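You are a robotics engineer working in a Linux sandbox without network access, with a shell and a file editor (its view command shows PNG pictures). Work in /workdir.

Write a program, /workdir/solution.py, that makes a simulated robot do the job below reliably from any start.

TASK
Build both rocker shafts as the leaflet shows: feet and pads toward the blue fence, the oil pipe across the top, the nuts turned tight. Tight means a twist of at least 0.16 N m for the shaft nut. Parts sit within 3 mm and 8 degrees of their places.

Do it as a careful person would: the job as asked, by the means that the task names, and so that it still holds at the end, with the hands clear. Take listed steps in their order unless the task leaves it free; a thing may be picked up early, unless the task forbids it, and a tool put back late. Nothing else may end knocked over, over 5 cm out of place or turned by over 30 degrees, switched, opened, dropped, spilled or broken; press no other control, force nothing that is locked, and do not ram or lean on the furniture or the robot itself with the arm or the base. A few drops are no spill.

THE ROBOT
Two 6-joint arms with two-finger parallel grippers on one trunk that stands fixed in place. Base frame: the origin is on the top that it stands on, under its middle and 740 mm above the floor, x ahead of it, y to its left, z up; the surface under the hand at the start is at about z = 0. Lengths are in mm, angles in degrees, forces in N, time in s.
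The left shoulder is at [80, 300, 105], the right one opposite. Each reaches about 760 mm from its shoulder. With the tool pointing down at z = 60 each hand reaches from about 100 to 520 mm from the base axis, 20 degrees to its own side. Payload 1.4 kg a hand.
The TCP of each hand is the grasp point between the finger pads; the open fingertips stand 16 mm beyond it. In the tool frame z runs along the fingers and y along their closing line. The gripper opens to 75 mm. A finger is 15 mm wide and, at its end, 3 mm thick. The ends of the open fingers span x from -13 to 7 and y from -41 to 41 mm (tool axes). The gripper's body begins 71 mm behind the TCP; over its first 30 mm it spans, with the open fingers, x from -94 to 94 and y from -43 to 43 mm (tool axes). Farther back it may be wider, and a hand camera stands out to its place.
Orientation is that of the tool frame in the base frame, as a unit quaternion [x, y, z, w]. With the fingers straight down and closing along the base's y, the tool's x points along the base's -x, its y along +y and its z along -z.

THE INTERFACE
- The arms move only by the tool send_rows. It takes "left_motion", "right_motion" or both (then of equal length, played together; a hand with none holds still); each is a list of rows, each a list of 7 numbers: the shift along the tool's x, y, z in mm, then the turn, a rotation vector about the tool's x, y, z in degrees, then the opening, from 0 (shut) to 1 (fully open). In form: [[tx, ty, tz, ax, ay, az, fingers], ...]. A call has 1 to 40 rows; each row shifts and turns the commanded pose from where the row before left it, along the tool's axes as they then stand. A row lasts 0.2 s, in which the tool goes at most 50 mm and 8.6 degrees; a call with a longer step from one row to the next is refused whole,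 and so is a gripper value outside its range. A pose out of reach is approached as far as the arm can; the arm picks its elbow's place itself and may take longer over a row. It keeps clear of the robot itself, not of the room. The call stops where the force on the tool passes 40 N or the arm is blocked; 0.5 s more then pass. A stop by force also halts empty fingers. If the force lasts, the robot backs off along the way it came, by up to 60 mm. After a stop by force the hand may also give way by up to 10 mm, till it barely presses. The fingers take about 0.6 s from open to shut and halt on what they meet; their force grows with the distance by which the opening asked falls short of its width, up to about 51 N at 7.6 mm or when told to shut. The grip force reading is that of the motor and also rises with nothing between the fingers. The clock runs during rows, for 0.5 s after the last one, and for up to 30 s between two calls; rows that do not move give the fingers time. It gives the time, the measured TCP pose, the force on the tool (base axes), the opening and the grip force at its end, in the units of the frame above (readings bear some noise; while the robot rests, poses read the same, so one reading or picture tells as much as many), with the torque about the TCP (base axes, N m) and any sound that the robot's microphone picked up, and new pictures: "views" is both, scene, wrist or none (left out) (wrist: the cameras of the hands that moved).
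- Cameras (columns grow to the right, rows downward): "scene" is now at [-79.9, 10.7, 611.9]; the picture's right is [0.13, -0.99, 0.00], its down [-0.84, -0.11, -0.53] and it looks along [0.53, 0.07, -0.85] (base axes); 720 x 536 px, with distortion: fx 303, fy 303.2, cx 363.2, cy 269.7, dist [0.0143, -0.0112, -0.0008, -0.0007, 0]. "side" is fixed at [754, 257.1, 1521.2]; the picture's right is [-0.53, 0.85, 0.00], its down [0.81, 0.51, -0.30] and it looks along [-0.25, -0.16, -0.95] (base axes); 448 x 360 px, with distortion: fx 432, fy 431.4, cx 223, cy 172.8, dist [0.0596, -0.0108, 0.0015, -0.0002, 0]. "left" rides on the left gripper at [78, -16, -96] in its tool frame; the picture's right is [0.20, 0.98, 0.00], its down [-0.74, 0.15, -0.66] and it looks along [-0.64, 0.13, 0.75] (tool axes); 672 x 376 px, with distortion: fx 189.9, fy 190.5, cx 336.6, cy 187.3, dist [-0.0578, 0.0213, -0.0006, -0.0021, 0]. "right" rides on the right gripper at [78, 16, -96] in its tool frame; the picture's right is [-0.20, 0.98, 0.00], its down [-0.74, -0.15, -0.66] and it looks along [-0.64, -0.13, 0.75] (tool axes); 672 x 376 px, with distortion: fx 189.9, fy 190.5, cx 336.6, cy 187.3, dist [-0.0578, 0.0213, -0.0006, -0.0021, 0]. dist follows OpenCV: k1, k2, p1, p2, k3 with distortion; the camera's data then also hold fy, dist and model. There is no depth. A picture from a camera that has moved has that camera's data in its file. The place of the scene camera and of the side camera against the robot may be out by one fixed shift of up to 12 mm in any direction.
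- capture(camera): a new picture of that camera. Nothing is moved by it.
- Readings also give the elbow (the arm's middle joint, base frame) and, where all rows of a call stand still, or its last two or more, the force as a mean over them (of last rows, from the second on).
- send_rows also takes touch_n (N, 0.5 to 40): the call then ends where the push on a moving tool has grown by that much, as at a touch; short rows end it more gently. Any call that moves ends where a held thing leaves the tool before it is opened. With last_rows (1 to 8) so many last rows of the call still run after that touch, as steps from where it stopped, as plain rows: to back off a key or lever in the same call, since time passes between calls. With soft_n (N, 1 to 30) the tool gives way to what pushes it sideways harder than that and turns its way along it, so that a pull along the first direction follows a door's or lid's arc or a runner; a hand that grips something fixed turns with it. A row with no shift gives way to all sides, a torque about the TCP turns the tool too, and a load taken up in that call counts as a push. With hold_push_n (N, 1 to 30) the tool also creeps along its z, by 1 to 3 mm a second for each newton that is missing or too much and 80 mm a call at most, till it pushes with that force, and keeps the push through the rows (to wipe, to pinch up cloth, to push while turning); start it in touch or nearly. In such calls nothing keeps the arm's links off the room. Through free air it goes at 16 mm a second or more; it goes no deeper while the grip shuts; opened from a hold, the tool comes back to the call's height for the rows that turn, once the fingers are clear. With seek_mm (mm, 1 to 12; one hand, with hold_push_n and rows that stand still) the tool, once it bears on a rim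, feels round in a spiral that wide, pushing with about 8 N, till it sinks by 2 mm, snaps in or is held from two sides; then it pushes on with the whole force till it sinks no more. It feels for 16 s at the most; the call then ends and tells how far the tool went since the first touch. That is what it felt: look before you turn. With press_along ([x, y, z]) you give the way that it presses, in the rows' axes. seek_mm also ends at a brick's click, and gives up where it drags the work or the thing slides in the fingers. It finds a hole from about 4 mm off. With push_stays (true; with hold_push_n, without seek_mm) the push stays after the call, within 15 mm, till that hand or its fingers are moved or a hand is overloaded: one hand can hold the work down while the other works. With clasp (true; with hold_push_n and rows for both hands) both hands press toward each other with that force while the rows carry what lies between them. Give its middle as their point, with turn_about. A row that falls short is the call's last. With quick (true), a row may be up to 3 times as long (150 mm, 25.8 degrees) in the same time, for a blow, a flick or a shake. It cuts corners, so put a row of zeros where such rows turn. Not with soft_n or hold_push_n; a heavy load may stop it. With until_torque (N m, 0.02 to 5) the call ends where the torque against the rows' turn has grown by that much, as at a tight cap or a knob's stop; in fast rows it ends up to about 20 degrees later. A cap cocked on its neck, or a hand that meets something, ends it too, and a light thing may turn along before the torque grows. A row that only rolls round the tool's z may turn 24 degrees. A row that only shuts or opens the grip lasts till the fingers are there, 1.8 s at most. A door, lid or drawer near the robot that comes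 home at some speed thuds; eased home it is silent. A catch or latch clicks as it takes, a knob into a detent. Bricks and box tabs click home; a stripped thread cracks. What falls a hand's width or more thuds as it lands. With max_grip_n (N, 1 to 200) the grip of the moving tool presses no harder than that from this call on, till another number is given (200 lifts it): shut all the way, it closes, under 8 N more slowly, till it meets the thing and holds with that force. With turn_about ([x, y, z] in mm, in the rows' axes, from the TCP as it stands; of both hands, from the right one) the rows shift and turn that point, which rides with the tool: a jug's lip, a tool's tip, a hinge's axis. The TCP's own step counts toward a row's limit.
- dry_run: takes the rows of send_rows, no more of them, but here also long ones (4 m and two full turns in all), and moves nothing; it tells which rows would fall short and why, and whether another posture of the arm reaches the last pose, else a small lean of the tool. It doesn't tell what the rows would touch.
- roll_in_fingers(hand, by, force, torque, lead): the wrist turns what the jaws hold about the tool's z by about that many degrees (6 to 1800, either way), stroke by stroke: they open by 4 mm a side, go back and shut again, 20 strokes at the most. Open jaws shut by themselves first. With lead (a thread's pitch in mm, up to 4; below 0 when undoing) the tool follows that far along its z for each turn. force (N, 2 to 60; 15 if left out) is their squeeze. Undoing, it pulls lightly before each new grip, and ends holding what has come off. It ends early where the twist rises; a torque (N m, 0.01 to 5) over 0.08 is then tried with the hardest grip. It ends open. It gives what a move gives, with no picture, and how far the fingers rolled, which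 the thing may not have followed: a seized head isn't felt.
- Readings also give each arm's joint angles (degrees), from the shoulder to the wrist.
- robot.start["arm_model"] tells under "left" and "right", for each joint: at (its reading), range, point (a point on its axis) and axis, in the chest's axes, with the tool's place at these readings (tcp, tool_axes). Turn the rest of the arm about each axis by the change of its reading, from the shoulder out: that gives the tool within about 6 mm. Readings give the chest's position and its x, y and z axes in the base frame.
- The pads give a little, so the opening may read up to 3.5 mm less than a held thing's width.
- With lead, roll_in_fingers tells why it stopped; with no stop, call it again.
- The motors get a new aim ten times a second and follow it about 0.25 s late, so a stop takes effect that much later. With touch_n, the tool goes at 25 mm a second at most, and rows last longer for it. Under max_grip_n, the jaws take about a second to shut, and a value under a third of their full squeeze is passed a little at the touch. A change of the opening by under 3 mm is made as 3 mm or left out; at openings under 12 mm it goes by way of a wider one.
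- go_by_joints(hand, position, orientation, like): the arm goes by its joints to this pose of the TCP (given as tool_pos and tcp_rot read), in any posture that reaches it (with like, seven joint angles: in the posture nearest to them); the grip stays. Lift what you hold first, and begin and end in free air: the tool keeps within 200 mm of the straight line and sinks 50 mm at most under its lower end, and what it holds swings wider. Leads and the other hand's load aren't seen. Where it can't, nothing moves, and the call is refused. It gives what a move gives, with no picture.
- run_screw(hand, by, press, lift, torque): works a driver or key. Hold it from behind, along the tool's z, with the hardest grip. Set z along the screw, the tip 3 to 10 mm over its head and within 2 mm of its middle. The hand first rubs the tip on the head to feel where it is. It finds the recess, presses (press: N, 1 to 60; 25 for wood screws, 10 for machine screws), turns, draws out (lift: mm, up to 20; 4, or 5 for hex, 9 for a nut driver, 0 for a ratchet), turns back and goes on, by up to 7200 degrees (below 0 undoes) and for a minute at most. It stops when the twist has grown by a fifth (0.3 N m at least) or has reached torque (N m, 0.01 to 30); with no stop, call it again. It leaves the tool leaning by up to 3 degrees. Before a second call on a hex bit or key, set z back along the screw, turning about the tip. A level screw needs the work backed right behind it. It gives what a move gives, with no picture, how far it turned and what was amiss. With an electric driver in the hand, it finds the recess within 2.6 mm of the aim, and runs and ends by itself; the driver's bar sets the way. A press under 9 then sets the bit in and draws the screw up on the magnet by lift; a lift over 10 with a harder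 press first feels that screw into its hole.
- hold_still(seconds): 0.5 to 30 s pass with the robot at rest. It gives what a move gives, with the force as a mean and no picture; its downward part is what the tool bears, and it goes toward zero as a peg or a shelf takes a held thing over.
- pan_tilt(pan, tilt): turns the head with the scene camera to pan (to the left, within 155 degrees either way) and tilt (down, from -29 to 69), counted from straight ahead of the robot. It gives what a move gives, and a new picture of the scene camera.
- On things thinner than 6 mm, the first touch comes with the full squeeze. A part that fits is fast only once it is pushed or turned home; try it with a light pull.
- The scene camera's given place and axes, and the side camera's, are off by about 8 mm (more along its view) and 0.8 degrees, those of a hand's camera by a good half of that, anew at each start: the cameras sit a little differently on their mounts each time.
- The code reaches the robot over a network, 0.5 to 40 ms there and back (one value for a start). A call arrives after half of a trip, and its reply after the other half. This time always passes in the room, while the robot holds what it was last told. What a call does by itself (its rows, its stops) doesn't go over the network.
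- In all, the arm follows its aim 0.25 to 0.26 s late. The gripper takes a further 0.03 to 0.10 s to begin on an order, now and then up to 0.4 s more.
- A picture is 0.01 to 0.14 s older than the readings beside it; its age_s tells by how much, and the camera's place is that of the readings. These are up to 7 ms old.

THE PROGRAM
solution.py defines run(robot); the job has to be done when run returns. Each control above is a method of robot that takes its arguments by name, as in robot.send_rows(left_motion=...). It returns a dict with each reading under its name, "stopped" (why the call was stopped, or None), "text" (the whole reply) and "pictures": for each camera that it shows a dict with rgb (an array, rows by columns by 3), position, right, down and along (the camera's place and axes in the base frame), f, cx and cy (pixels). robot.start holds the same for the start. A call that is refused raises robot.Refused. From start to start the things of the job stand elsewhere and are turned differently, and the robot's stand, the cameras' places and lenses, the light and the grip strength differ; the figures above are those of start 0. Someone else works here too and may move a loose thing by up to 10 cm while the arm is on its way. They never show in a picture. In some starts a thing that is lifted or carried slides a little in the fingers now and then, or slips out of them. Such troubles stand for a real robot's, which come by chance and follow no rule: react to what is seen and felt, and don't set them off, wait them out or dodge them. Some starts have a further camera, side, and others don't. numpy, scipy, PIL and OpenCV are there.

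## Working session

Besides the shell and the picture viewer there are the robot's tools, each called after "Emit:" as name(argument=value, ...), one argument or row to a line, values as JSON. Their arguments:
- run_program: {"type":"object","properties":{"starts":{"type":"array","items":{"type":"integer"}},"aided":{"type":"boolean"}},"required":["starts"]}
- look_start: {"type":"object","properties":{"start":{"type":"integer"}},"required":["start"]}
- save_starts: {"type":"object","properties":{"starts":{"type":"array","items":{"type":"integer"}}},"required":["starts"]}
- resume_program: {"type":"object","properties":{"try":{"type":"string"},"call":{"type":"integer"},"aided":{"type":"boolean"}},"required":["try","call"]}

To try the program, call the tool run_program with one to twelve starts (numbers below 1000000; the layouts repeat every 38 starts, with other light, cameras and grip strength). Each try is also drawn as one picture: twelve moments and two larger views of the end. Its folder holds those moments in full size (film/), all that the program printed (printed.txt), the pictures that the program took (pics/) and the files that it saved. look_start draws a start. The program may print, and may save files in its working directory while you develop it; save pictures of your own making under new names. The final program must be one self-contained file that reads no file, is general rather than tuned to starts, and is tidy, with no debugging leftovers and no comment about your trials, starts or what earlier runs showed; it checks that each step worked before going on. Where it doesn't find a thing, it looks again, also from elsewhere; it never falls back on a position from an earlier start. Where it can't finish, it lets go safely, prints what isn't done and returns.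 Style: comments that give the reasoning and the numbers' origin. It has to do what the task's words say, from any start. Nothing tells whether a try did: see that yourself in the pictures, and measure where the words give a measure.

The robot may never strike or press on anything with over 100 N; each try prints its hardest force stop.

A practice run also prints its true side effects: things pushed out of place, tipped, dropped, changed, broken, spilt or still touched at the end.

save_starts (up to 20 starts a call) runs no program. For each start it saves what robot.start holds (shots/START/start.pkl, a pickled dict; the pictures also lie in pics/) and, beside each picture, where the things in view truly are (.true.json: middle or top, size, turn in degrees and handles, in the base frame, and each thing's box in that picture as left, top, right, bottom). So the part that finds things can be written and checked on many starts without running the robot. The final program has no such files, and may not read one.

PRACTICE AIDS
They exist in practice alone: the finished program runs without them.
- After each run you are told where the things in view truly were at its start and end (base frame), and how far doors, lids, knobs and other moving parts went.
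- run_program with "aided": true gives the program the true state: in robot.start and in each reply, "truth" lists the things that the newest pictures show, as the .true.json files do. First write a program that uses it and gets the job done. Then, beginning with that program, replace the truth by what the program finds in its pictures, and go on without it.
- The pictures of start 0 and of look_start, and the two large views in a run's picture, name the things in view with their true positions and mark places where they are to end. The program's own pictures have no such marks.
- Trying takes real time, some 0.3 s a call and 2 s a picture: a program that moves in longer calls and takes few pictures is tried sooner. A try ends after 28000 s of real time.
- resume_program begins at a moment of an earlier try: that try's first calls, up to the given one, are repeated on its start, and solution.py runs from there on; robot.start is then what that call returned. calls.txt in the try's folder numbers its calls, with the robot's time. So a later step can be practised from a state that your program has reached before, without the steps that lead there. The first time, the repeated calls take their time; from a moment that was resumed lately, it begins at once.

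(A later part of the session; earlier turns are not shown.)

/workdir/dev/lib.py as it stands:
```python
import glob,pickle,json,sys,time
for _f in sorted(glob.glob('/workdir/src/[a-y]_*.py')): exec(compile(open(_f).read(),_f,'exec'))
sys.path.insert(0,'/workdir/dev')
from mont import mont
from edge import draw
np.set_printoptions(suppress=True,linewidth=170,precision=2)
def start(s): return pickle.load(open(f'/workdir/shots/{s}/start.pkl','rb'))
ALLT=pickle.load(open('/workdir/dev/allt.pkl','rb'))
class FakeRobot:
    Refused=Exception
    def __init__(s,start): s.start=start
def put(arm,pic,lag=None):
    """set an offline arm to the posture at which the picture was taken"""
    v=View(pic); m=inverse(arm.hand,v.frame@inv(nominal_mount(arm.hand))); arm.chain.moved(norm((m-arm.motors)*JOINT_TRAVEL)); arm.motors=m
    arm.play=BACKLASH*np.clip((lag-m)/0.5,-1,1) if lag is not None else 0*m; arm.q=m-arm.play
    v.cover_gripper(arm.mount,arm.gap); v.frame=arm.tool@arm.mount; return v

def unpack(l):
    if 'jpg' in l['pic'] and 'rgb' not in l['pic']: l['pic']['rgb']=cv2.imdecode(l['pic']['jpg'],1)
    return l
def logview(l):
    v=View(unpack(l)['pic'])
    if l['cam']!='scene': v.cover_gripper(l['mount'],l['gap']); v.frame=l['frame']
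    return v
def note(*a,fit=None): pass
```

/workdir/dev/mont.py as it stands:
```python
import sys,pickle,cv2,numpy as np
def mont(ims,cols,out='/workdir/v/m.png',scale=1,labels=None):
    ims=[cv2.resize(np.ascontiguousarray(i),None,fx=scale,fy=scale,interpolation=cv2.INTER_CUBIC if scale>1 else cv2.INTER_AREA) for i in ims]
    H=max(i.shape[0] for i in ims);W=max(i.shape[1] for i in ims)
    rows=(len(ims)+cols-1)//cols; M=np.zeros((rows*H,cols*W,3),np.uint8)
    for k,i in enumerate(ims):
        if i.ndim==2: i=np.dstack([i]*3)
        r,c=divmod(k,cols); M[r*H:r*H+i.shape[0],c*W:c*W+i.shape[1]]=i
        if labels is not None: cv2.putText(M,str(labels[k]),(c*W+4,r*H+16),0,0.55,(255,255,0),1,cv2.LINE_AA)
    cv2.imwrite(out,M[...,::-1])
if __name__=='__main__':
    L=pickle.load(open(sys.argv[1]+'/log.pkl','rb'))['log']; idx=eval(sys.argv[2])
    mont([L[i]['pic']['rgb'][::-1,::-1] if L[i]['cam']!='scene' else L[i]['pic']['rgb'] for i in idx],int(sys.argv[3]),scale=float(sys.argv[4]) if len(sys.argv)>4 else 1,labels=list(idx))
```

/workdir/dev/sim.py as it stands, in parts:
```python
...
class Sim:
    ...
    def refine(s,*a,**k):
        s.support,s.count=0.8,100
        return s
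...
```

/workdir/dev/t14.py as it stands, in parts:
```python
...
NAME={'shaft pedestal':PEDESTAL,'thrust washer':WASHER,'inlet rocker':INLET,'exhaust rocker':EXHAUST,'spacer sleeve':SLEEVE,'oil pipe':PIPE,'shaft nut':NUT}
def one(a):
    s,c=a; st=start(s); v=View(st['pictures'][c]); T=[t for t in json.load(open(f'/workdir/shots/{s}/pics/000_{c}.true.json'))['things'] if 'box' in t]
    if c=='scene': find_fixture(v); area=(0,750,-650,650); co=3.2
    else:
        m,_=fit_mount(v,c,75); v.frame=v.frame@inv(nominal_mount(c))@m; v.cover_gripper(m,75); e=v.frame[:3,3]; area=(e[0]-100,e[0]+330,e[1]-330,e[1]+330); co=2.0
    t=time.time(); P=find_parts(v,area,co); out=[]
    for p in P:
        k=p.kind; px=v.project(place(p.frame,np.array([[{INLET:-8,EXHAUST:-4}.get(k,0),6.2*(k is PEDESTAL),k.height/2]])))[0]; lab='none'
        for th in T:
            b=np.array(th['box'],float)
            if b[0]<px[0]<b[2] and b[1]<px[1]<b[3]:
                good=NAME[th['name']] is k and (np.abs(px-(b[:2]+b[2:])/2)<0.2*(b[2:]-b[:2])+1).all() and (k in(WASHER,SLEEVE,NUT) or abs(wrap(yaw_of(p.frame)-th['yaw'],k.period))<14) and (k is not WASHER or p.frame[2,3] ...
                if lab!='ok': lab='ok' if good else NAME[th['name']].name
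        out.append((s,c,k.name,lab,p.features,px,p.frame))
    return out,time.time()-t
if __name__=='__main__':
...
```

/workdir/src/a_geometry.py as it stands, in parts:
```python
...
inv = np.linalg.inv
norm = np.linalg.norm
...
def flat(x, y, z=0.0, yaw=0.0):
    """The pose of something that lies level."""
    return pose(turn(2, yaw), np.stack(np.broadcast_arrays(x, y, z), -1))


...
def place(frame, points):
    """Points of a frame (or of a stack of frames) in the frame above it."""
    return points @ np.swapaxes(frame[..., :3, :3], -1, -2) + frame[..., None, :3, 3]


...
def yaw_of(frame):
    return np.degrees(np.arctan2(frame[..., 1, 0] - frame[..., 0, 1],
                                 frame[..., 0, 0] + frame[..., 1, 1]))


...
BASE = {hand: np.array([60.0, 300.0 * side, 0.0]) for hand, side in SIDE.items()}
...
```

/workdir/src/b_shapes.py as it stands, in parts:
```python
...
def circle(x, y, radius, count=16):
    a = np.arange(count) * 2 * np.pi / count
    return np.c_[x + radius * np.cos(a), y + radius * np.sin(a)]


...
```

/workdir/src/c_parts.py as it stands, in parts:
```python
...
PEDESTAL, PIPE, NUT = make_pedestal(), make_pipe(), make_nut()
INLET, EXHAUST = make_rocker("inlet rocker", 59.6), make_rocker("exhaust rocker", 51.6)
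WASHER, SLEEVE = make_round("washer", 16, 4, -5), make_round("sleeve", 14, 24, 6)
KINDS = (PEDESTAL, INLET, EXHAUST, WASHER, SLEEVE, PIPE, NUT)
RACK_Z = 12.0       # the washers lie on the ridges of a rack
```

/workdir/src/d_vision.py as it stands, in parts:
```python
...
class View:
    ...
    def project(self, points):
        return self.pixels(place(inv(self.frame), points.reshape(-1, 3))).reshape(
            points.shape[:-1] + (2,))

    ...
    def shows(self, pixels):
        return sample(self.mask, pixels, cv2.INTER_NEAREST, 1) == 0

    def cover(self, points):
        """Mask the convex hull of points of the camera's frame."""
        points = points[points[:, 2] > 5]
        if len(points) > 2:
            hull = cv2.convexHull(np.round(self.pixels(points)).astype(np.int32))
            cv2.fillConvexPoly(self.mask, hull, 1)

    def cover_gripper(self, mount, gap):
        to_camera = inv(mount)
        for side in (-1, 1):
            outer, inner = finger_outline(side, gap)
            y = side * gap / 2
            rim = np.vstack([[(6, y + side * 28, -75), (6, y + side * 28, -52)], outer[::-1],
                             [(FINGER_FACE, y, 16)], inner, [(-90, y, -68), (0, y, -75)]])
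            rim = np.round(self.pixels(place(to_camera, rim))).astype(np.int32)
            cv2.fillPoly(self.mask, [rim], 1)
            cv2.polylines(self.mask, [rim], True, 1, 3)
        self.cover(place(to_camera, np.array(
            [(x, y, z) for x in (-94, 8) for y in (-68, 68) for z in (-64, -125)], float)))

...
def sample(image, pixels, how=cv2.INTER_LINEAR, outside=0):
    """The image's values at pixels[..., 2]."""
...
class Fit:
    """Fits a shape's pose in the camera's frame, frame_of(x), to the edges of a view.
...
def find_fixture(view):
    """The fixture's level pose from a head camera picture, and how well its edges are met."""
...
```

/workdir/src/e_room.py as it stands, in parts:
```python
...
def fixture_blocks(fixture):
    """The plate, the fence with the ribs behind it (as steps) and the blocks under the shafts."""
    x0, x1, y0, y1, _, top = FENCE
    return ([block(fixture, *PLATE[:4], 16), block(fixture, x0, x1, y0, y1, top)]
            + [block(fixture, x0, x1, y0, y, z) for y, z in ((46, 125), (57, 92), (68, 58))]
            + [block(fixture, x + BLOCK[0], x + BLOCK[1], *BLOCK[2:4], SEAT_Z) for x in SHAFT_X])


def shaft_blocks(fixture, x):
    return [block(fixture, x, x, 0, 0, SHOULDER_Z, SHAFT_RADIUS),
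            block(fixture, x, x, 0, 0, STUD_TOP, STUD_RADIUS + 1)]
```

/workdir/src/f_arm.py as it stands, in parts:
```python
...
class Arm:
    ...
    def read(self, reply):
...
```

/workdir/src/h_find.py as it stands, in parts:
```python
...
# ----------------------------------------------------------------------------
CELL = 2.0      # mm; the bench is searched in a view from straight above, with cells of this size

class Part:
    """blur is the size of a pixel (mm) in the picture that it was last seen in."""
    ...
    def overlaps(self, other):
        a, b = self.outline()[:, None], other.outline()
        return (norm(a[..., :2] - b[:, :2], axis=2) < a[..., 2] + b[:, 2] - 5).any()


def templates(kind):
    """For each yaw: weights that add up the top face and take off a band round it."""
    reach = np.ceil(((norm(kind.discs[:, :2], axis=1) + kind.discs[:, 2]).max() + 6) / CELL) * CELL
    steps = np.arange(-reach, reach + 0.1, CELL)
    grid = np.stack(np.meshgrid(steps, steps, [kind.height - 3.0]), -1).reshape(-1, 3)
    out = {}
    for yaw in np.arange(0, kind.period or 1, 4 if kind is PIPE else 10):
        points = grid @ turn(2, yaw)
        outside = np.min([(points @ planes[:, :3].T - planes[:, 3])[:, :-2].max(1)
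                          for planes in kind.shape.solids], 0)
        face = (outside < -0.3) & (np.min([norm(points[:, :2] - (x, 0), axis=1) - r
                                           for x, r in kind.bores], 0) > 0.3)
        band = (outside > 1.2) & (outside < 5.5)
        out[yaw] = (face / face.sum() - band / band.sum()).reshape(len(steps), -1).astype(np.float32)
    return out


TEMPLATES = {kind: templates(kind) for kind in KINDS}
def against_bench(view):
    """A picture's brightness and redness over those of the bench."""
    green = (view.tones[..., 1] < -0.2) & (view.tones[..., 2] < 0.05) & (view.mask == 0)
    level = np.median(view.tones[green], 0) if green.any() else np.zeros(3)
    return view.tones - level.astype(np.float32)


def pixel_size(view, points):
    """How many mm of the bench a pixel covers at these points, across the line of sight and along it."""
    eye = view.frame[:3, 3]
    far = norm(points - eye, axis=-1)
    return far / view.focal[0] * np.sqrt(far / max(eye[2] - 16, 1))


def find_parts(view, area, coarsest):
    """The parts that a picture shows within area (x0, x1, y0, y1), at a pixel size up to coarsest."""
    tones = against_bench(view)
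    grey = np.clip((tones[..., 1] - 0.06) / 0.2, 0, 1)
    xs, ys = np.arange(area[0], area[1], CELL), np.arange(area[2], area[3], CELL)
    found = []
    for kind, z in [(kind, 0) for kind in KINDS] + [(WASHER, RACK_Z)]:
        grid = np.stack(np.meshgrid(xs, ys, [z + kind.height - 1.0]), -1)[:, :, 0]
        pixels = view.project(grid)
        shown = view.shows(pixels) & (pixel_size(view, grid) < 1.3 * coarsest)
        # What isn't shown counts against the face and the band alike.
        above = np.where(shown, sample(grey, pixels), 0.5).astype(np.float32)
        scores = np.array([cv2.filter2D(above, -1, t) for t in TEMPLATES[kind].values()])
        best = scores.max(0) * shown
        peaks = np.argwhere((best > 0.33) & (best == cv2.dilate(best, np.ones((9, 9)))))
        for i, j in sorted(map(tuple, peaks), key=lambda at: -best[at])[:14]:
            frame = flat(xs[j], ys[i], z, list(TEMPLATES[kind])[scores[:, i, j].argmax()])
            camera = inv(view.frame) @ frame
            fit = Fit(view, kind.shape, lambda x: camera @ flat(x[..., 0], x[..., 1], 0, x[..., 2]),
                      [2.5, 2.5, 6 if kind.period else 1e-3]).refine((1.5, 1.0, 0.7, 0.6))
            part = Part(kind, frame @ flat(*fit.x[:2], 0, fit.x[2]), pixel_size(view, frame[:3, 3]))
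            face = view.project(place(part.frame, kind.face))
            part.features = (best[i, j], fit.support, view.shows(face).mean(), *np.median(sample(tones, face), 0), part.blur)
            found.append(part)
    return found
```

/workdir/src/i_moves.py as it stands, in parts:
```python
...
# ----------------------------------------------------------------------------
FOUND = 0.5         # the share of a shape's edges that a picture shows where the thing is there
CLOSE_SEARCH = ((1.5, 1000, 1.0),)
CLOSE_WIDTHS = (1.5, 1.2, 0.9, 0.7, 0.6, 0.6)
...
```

```bash
cd /workdir; python3 - <<'EOF'
p='/workdir/src/h_find.py'; s=open(p).read()
s=s.replace("(face / face.sum() - band / band.sum())","(face / face.sum() - 1.7 * band / band.sum())")
s=s.replace('''    """For each yaw: weights that add up the top face and take off a band round it."""''','''    """For each yaw: weights that add up the top face and take off a band round it.

    The band counts more than the face, so that the edge of a large grey thing scores nothing.
    """''')
i=s.index('def find_parts')
s=s[:i]+'''def colour_doubt(part, view, tones):
    """By how much the colours speak against a part. The bounds are those of some 700 sightings."""
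    kind = part.kind
    bright, _, blue = np.median(sample(tones, view.project(place(part.frame, kind.face))), 0)
    doubt = 4 * max(0, blue + 0.1 if kind in (WASHER, PIPE) else -0.02 - blue)       # brass or steel
    low, high = {PEDESTAL: (-0.1, 1), INLET: (-0.2, 1), EXHAUST: (-2, -0.3), SLEEVE: (-2, 0),
                 NUT: (-0.4, 1)}.get(kind, (-2, 1))
    if kind is WASHER:      # the blue of the rack shows through it
        hole = view.project(place(part.frame, np.c_[circle(0, 0, 4), np.full(16, 2)]))
        doubt += 0.3 * ((np.median(sample(tones, hole)[:, 2]) > 0.03) != (part.frame[2, 3] > 0))
    return doubt + 0.7 * max(0, low - bright, bright - high)


def find_parts(view, area, coarsest):
    """The parts that a picture shows within area (x0, x1, y0, y1), at a pixel size up to coarsest."""
    tones = against_bench(view)
    grey = np.clip((tones[..., 1] - 0.06) / 0.2, 0, 1)
    xs, ys = np.arange(area[0], area[1], CELL), np.arange(area[2], area[3], CELL)
    found = []
    for kind, z in [(kind, 0) for kind in KINDS] + [(WASHER, RACK_Z)]:
        grid = np.stack(np.meshgrid(xs, ys, [z + kind.height - 1.0]), -1)[:, :, 0]
        pixels = view.project(grid)
        shown = view.shows(pixels)
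        above = np.where(shown, sample(grey, pixels), 0.25).astype(np.float32)
        scores = np.array([cv2.filter2D(above, -1, t) for t in TEMPLATES[kind].values()])
        best = scores.max(0) * (shown & (pixel_size(view, grid) < coarsest))
        peaks = np.argwhere((best > 0.12) & (best == cv2.dilate(best, np.ones((9, 9)))))
        for i, j in sorted(map(tuple, peaks), key=lambda at: -best[at])[:30]:
            frame = flat(xs[j], ys[i], z, list(TEMPLATES[kind])[scores[:, i, j].argmax()])
            if colour_doubt(Part(kind, frame), view, tones) > 0.45:
                continue
            camera = inv(view.frame) @ frame
            fit = Fit(view, kind.shape, lambda x: camera @ flat(x[..., 0], x[..., 1], 0, x[..., 2]),
                      [2.5, 2.5, 6 if kind.period else 1e-3]).refine((1.5, 1.0, 0.7, 0.6))
            part = Part(kind, frame @ flat(*fit.x[:2], 0, fit.x[2]), pixel_size(view, frame[:3, 3]))
            whole = view.shows(view.project(place(part.frame, kind.balls[:, :3]))).mean()
            score = fit.support + 0.5 * best[i, j] - colour_doubt(part, view, tones) - 0.5 * (1 - whole)
            part.features = (score, best[i, j], fit.support, colour_doubt(part, view, tones), whole, part.blur)
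            if fit.support > FOUND and score > 0.5 and whole > 0.7:
                # A small ring also fits the hub of a large part, so size counts.
                found.append((score + 0.1 * (len(kind.discs) > 1), part))
    parts = []
    for _, part in sorted(found, key=lambda entry: -entry[0]):
        if not any(part.overlaps(other) for other in parts):
            parts.append(part)
    return parts
'''
s=s.replace("CELL = 2.0 ","FOUND = 0.5     # the share of a shape's edges that a picture shows where the thing is there\nCELL = 2.0 ")
open(p,'w').write(s)
p='/workdir/src/i_moves.py'; s=open(p).read()
s=s.replace("FOUND = 0.5         # the share of a shape's edges that a picture shows where the thing is there\n","")
open(p,'w').write(s)
EOF
cd dev; cat > t15.py <<'EOF'
from lib import *
D=pickle.load(open('det.pkl','rb'))
for cam in (('scene',),('left','right')):
  print(cam)
  for k in KINDS:
    for ok in (1,0):
        F=np.array([d[4] for d in D if d[1] in cam and d[2]==k.name and (d[3]=='ok')==ok])
        if len(F): print('%-8s'%k.name[:8],ok,'%4d'%len(F),*[np.percentile(F[:,i],(0,5,50,100) if ok else (0,50,90,100)) for i in(0,1,2)])
B=sorted([d for d in D if d[3]!='ok'],key=lambda d:-d[4][0])[:60]; ims=[]
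for d in B:
    im=np.pad(start(d[0])['pictures'][d[1]]['rgb'],((40,40),(40,40),(0,0))); x,y=np.round(d[5]).astype(int)+40; ims.append(cv2.resize(im[y-35:y+35,x-35:x+35],None,fx=2,fy=2))
mont(ims,10,labels=[f'{d[0]}{d[1][0]} {d[2][:3]} {d[4][0]:.2f}' for d in B])
EOF
export OMP_NUM_THREADS=1; python3 t14.py; python3 t15.py
```

```text
1.2291793112169231
('scene',)
pedestal 1   64 [0.9  0.91 1.02 1.12] [0.21 0.29 0.41 0.62] [0.72 0.75 0.81 0.88]
pedestal 0   10 [0.62 0.7  0.77 0.91] [0.28 0.35 0.43 0.64] [0.51 0.54 0.56 0.6 ]
inlet ro 1   38 [0.87 0.91 1.   1.13] [0.13 0.19 0.39 0.49] [0.67 0.74 0.84 0.91]
inlet ro 0   14 [0.6  0.71 0.76 0.79] [0.2  0.38 0.42 0.45] [0.5  0.52 0.56 0.57]
exhaust  1   34 [0.87 0.92 1.06 1.14] [0.22 0.26 0.42 0.55] [0.76 0.79 0.85 0.88]
exhaust  0    8 [0.66 0.69 0.96 1.01] [0.2  0.26 0.46 0.53] [0.54 0.57 0.73 0.75]
washer   1  104 [0.9  0.92 0.98 1.17] [0.12 0.13 0.22 0.53] [0.83 0.85 0.87 0.91]
washer   0   51 [0.58 1.08 1.14 1.2 ] [0.13 0.45 0.56 0.65] [0.74 0.86 0.89 0.9 ]
sleeve   1   53 [0.79 0.94 1.05 1.15] [0.29 0.34 0.52 0.65] [0.61 0.75 0.81 0.84]
sleeve   0   32 [0.65 0.75 0.81 0.82] [0.14 0.3  0.36 0.41] [0.51 0.6  0.65 0.66]
nut      1   17 [0.85 0.88 0.98 1.12] [0.14 0.23 0.39 0.65] [0.67 0.67 0.79 0.85]
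nut      0   98 [0.58 0.92 1.02 1.19] [0.12 0.38 0.46 0.71] [0.51 0.72 0.81 0.85]
('left', 'right')
pedestal 1   37 [0.8  0.84 1.01 1.24] [0.13 0.28 0.45 0.81] [0.64 0.67 0.76 0.9 ]
pedestal 0    3 [0.53 0.55 0.67 0.7 ] [0.13 0.33 0.33 0.33] [0.52 0.53 0.61 0.63]
inlet ro 1   27 [0.53 0.77 1.05 1.21] [0.15 0.22 0.49 0.73] [0.59 0.62 0.79 0.9 ]
inlet ro 0    1 [0.56 0.56 0.56 0.56] [0.32 0.32 0.32 0.32] [0.55 0.55 0.55 0.55]
exhaust  1   21 [0.77 0.88 1.04 1.15] [0.2  0.35 0.55 0.67] [0.65 0.67 0.76 0.87]
exhaust  0    1 [0.84 0.84 0.84 0.84] [0.56 0.56 0.56 0.56] [0.57 0.57 0.57 0.57]
washer   1  111 [0.95 0.99 1.15 1.27] [0.19 0.29 0.55 0.84] [0.77 0.84 0.89 0.91]
washer   0    2 [0.57 0.83 1.04 1.09] [0.24 0.47 0.64 0.69] [0.75 0.81 0.86 0.87]
sleeve   1   19 [0.77 0.9  1.02 1.19] [0.42 0.45 0.65 0.85] [0.56 0.56 0.71 0.82]
sleeve   0    7 [0.61 0.68 0.72 0.73] [0.22 0.31 0.4  0.41] [0.51 0.52 0.54 0.54]
pipe     1    2 [0.72 0.73 0.82 0.93] [0.14 0.14 0.15 0.15] [0.64 0.66 0.77 0.9 ]
nut      1   12 [0.85 0.87 0.98 1.16] [0.19 0.26 0.48 0.68] [0.64 0.64 0.76 0.85]
nut      0   27 [0.52 0.98 1.14 1.22] [0.12 0.45 0.77 0.86] [0.5  0.69 0.81 0.84]
```

View /workdir/v/m.png

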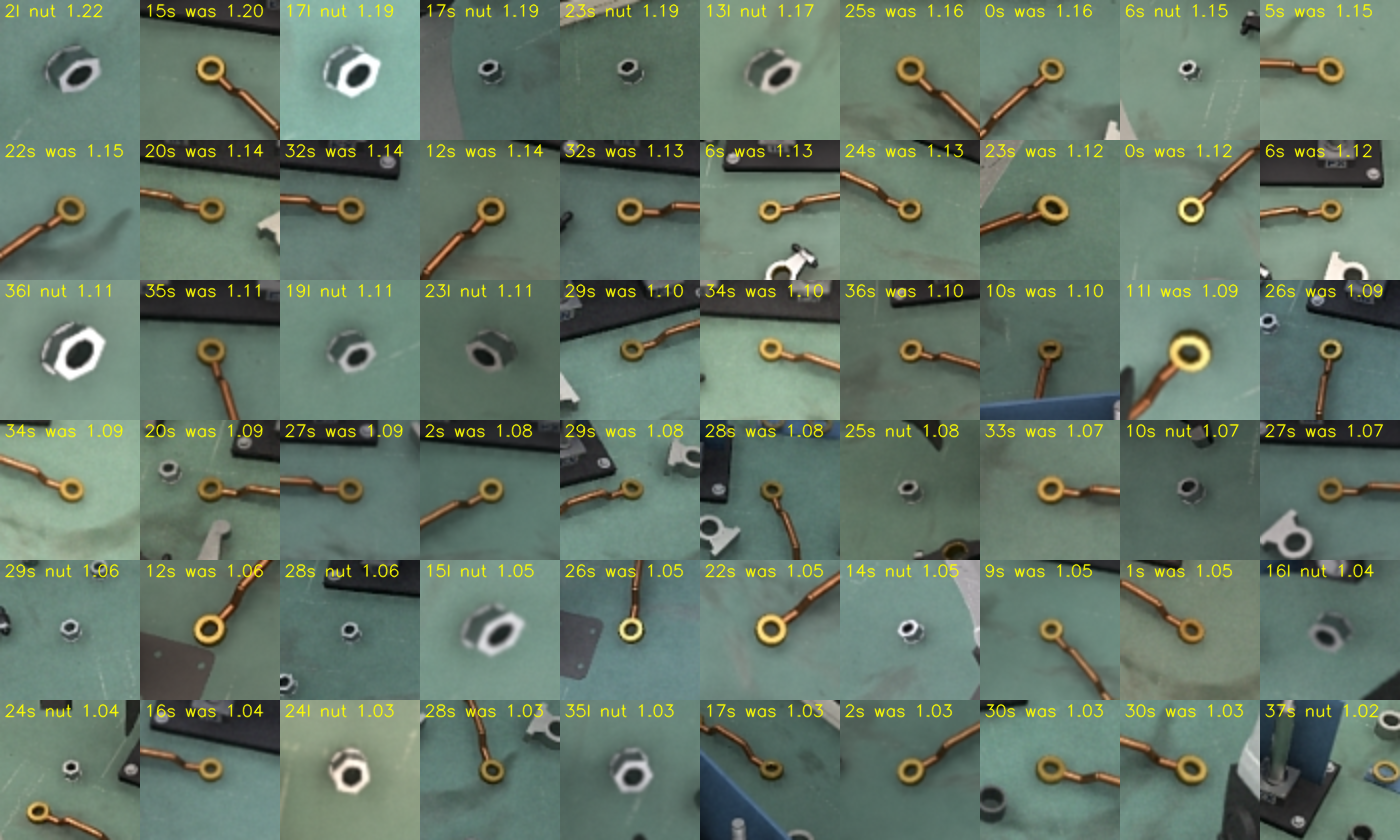

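```bash
cd /workdir; python3 - <<'EOF'
p='/workdir/src/h_find.py'; s=open(p).read()
s=s.replace('''    grey = np.clip((tones[..., 1] - 0.06) / 0.2, 0, 1)
''','''    grey, brass = (np.clip((tones[..., 1] - low) / span, 0, 1) for low, span in ((0.06, 0.2), (0.2, 0.35)))
''')
s=s.replace("sample(grey, pixels), 0.25)","sample(brass if kind in (WASHER, PIPE) else grey, pixels), 0.2)")
s=s.replace("score + 0.1 * (len(kind.discs) > 1)","score + 0.1 * (len(kind.discs) > 1) + 0.25 * (kind is PIPE)").replace("score > 0.5 and","score > 0.72 and").replace("(best > 0.12)","(best > 0.1)")
open(p,'w').write(s)
EOF
cd dev; sed -i 's/co=3.2/co=4.0/' t14.py; sed -i "s/B=sorted(\[d for d in D if d\[3\]!='ok'\]/B=sorted([d for d in D if d[3]!='ok' and not (d[2]=='nut' and d[4][0]>0.95)]/" t15.py;  export OMP_NUM_THREADS=1; python3 t14.py; python3 t15.py
```

```text
1.2105926191597653
('scene',)
pedestal 1   68 [0.79 0.91 1.01 1.12] [0.28 0.34 0.42 0.62] [0.53 0.71 0.8  0.88]
pedestal 0   10 [0.72 0.78 0.91 0.92] [0.36 0.42 0.58 0.64] [0.53 0.57 0.6  0.65]
inlet ro 1   43 [0.74 0.87 1.01 1.13] [0.19 0.24 0.39 0.51] [0.62 0.73 0.81 0.91]
inlet ro 0    1 [0.86 0.86 0.86 0.86] [0.46 0.46 0.46 0.46] [0.63 0.63 0.63 0.63]
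exhaust  1   40 [0.87 0.92 1.05 1.14] [0.22 0.27 0.4  0.55] [0.76 0.76 0.85 0.89]
exhaust  0    5 [0.73 0.86 0.98 1.01] [0.28 0.44 0.49 0.53] [0.59 0.64 0.74 0.75]
washer   1  149 [0.99 1.12 1.2  1.35] [0.41 0.48 0.63 0.88] [0.83 0.86 0.89 0.91]
washer   0   10 [0.73 1.11 1.18 1.19] [0.19 0.46 0.65 0.68] [0.79 0.87 0.89 0.89]
sleeve   1   72 [0.79 0.94 1.05 1.15] [0.15 0.29 0.45 0.65] [0.61 0.76 0.81 0.86]
sleeve   0   37 [0.72 0.79 0.82 0.89] [0.22 0.31 0.36 0.41] [0.57 0.63 0.67 0.72]
pipe     1   29 [0.84 1.02 1.14 1.24] [0.15 0.26 0.45 0.62] [0.76 0.87 0.92 0.93]
pipe     0    1 [0.8 0.8 0.8 0.8] [0.24 0.24 0.24 0.24] [0.68 0.68 0.68 0.68]
nut      1   24 [0.82 0.86 0.97 1.18] [0.14 0.2  0.39 0.72] [0.62 0.67 0.77 0.85]
nut      0  149 [0.72 0.93 1.01 1.19] [0.11 0.38 0.46 0.71] [0.52 0.74 0.8  0.85]
('left', 'right')
pedestal 1   37 [0.8  0.85 1.01 1.24] [0.13 0.28 0.46 0.81] [0.64 0.67 0.76 0.9 ]
inlet ro 1   26 [0.76 0.82 1.05 1.21] [0.17 0.35 0.5  0.73] [0.59 0.69 0.79 0.9 ]
exhaust  1   21 [0.77 0.88 1.04 1.15] [0.2  0.35 0.55 0.67] [0.65 0.67 0.76 0.87]
exhaust  0    1 [0.84 0.84 0.84 0.84] [0.56 0.56 0.56 0.56] [0.57 0.57 0.57 0.57]
washer   1  111 [1.05 1.12 1.31 1.36] [0.56 0.61 0.85 0.94] [0.77 0.84 0.89 0.91]
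washer   0    1 [1.05 1.05 1.05 1.05] [0.59 0.59 0.59 0.59] [0.75 0.75 0.75 0.75]
sleeve   1   19 [0.77 0.9  1.02 1.19] [0.42 0.47 0.65 0.85] [0.56 0.56 0.71 0.82]
sleeve   0    1 [0.73 0.73 0.73 0.73] [0.41 0.41 0.41 0.41] [0.53 0.53 0.53 0.53]
pipe     1    2 [0.98 0.98 1.   1.03] [0.34 0.34 0.36 0.37] [0.79 0.8  0.84 0.89]
nut      1   12 [0.85 0.87 0.98 1.16] [0.19 0.26 0.49 0.68] [0.64 0.64 0.76 0.85]
nut      0   21 [0.73 1.   1.17 1.22] [0.13 0.56 0.78 0.86] [0.58 0.71 0.82 0.84]
```

View /workdir/v/m.png

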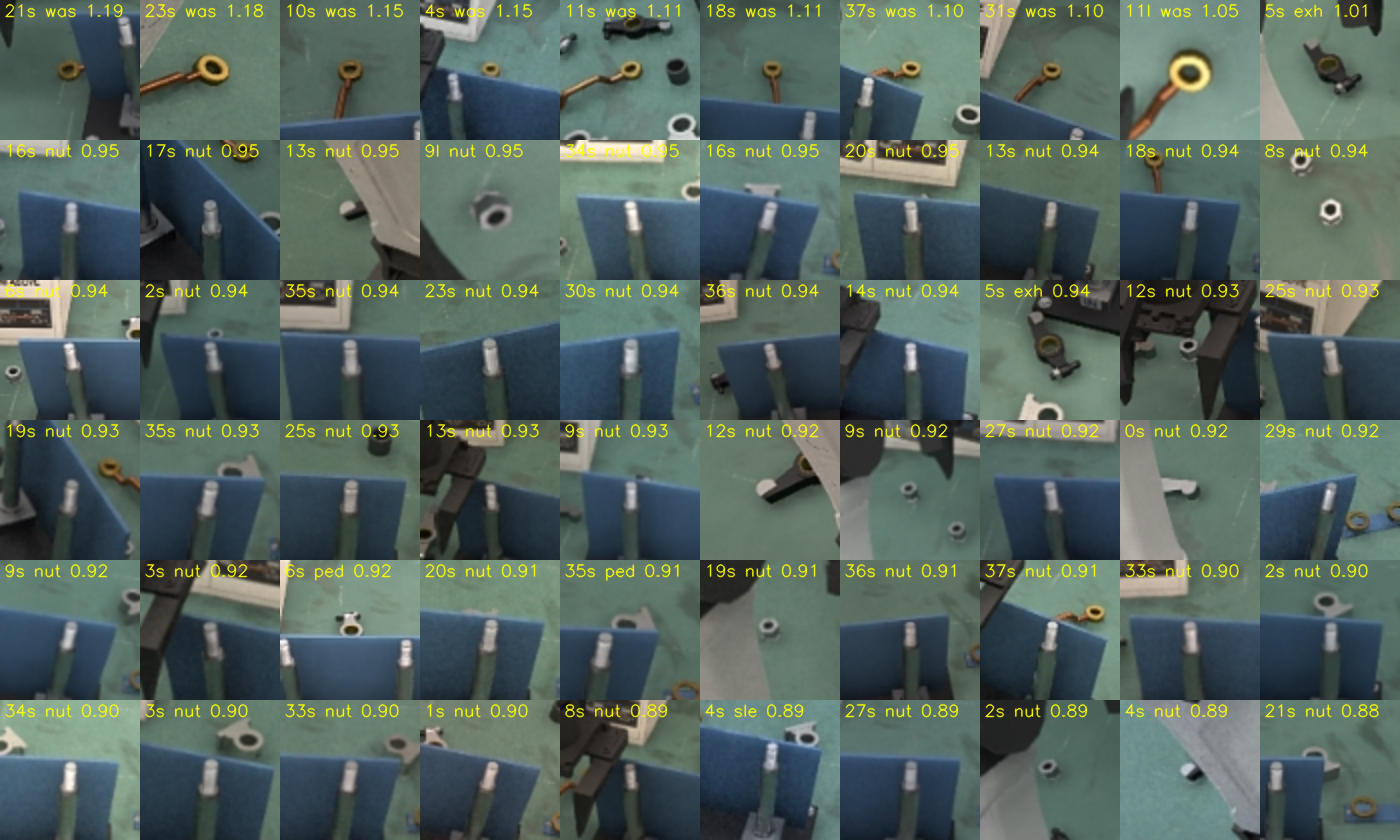

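```bash
cd /workdir; python3 - <<'EOF'
p='/workdir/src/h_find.py'; s=open(p).read()
s=s.replace("((0.06, 0.2), (0.2, 0.35))","((0.08, 0.26), (0.2, 0.35))").replace("1.7 * band","1.25 * band").replace("(best > 0.1)","(best > 0.2)").replace("score > 0.72","score > 0.75")
open(p,'w').write(s)
p='/workdir/src/d_vision.py'; s=open(p).read()
s=s.replace('''    def cover_gripper(self''','''    def cover_blocks(self, blocks):
        """Mask things that stand on the bench."""
        for x, y, cos, sin, half_x, half_y, radius, top in blocks:
            rim = circle(0, 0, radius + 1.5, 12)
            rim = (rim + np.sign(rim + 1e-6) * (half_x, half_y)) @ [[cos, sin], [-sin, cos]] + (x, y)
            self.cover(place(inv(self.frame), np.vstack([np.c_[rim, np.full(12, z)] for z in (0, top)])))

    def cover_gripper(self''')
open(p,'w').write(s)
p='/workdir/dev/t14.py'; s=open(p).read()
s=s.replace("if c=='scene': find_fixture(v);","""if c=='scene':
        F,_=find_fixture(v)
        if F is not None: v.cover_blocks(fixture_blocks(F)+shaft_blocks(F,-65)+shaft_blocks(F,65))
       """)
s=s.replace("    return out,","""    for th in T:
        b=np.array(th['box'],float); m=(b[:2]+b[2:])/2
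        if not any(o[2]==NAME[th['name']].name and o[3]=='ok' and b[0]<o[5][0]<b[2] and b[1]<o[5][1]<b[3] for o in out) and v.shows(np.array([m,b[:2],b[2:]])).all() and pixel_size(v,np.array(th['centre']))<co*0.9: out.append((s,c,NAME[th['name']].name,'missed',[np.random.rand()],m,None))
    return out,""")
open(p,'w').write(s)
p='/workdir/dev/t15.py'; s=open(p).read()
s=s.replace("D=pickle.load(open('det.pkl','rb'))","D=pickle.load(open('det.pkl','rb')); M=[d for d in D if d[3]=='missed']; D=[d for d in D if d[3]!='missed']; print('missed',len(M))").replace("[:60]; ims","[:30]+sorted(M,key=lambda d:d[4][0])[:50]; ims").replace("""{d[4][0]:.2f}'""","""{d[4][0]:.2f}' if d[3]!='missed' else f'{d[0]}{d[1][0]} MISS {d[2][:3]}'""")
open(p,'w').write(s)
EOF
cd dev;  export OMP_NUM_THREADS=1; python3 t14.py; python3 t15.py | grep -v " 0 "
```

```text
1.2045151518102277
missed 35
('scene',)
pedestal 1  129 [0.81 0.99 1.11 1.24] [0.41 0.48 0.63 0.81] [0.61 0.71 0.8  0.88]
inlet ro 1   52 [0.77 0.89 1.12 1.26] [0.3  0.36 0.6  0.71] [0.59 0.67 0.81 0.91]
exhaust  1   44 [0.92 1.   1.15 1.22] [0.38 0.47 0.61 0.71] [0.73 0.76 0.85 0.89]
washer   1  146 [1.01 1.15 1.23 1.36] [0.47 0.57 0.69 0.91] [0.83 0.86 0.89 0.91]
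sleeve   1   72 [0.92 1.01 1.07 1.15] [0.31 0.35 0.52 0.69] [0.72 0.76 0.81 0.86]
pipe     1   30 [0.84 0.98 1.21 1.29] [0.24 0.38 0.59 0.71] [0.76 0.82 0.92 0.93]
nut      1   25 [0.88 0.92 1.02 1.16] [0.34 0.36 0.51 0.68] [0.67 0.71 0.79 0.85]
('left', 'right')
pedestal 1   40 [0.9  0.92 1.12 1.31] [0.35 0.41 0.71 0.9 ] [0.64 0.67 0.76 0.9 ]
inlet ro 1   27 [0.78 0.91 1.13 1.27] [0.42 0.46 0.68 0.85] [0.59 0.7  0.79 0.9 ]
exhaust  1   20 [0.94 1.   1.13 1.22] [0.54 0.61 0.72 0.78] [0.65 0.67 0.76 0.87]
washer   1  111 [1.08 1.14 1.32 1.37] [0.62 0.69 0.89 0.95] [0.77 0.84 0.89 0.91]
sleeve   1   23 [0.79 0.84 1.03 1.24] [0.46 0.47 0.68 0.86] [0.56 0.56 0.7  0.82]
pipe     1    2 [1.06 1.06 1.07 1.09] [0.46 0.47 0.5  0.53] [0.79 0.8  0.84 0.89]
nut      1   12 [0.93 0.95 1.04 1.2 ] [0.38 0.42 0.66 0.74] [0.64 0.64 0.76 0.84]
```

View /workdir/v/m.png

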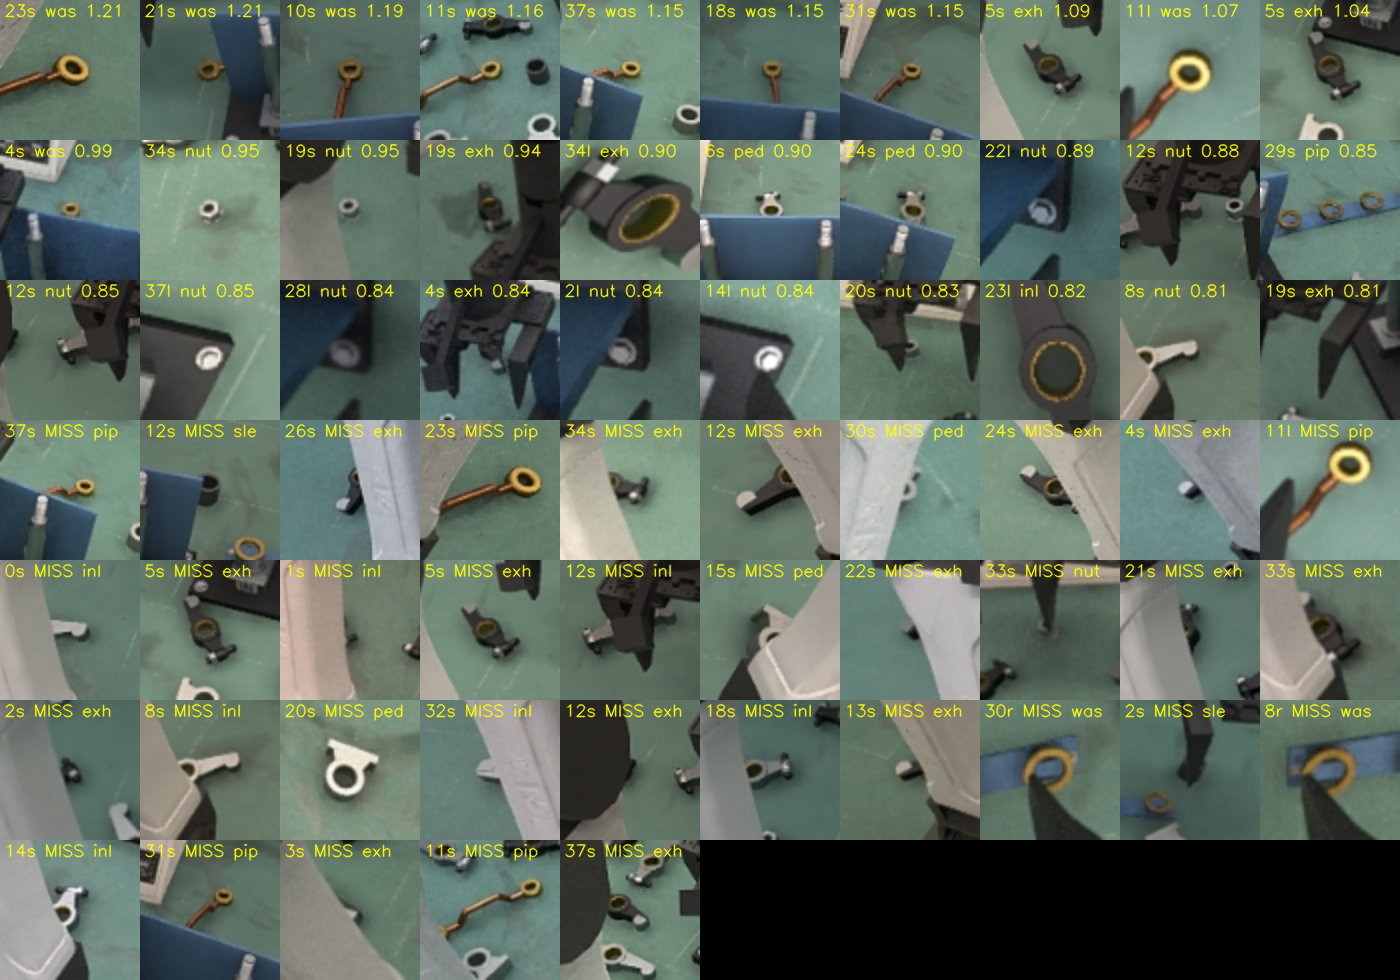

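```bash
cd /workdir/dev; python3 - <<'EOF'
from lib import *
D=pickle.load(open('det.pkl','rb'))
for d in D:
    if d[0]==5 and d[1]=='scene' and d[2][:3] in('exh','inl') and d[6] is not None: print(d[2],d[3],d[6][:2,3],yaw_of(d[6]),np.array(d[4]))
print([(t['name'],t['centre'],t['yaw']) for t in ALLT[5] if 'rocker' in t['name']]); print([(t['centre']) for t in ALLT[20] if 'ped' in t['name']])
P=np.array([t['centre'] for s in ALLT for t in ALLT[s]]); print(P.min(0),P.max(0))
r=np.min([norm(P[:,:2]-b[:2],axis=1) for b in BASE.values()],0); print(np.sort(r)[-12:], np.percentile(P[:,0],(0.5,2,98,99.5)),np.percentile(P[:,1],(0.5,2,98,99.5)))
im=np.full((700,500,3),255,np.uint8)
for p in P: cv2.circle(im,(int(p[0]/2+50),int(350-p[1]/2)),2,(200,0,0),-1)
for b in BASE.values(): cv2.circle(im,(int(b[0]/2+50),int(350-b[1]/2)),20,(0,0,0),1)
mont([im],1)
EOF
```

```text
exhaust rocker exhaust rocker [327.79 434.5 ] 61.96502756348539 [1.09 0.67 0.75 0.   1.   3.25]
exhaust rocker exhaust rocker [281.37 246.99] 48.671556310991114 [1.04 0.67 0.72 0.   0.98 2.69]
[('inlet rocker', [401.0, 626.0, 8.0], 128.0), ('inlet rocker', [433.0, 300.0, 8.0], 11.0), ('exhaust rocker', [274.0, 246.0, 8.0], -131.0), ('exhaust rocker', [320.0, 434.0, 8.0], -118.0)]
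[[315.0, -129.0, 11.0], [136.0, -63.0, 11.0], [244.0, -15.0, 11.0], [526.0, -4.0, 11.0]]
[  51. -613.    8.] [775. 672.  14.]
[583.74 586.73 595.3  602.12 605.11 611.5  617.74 626.92 629.02 652.95 694.99 769.34] [ 85.07 111.56 608.44 670.58] [-550.48 -434.88  560.72  619.79]
```

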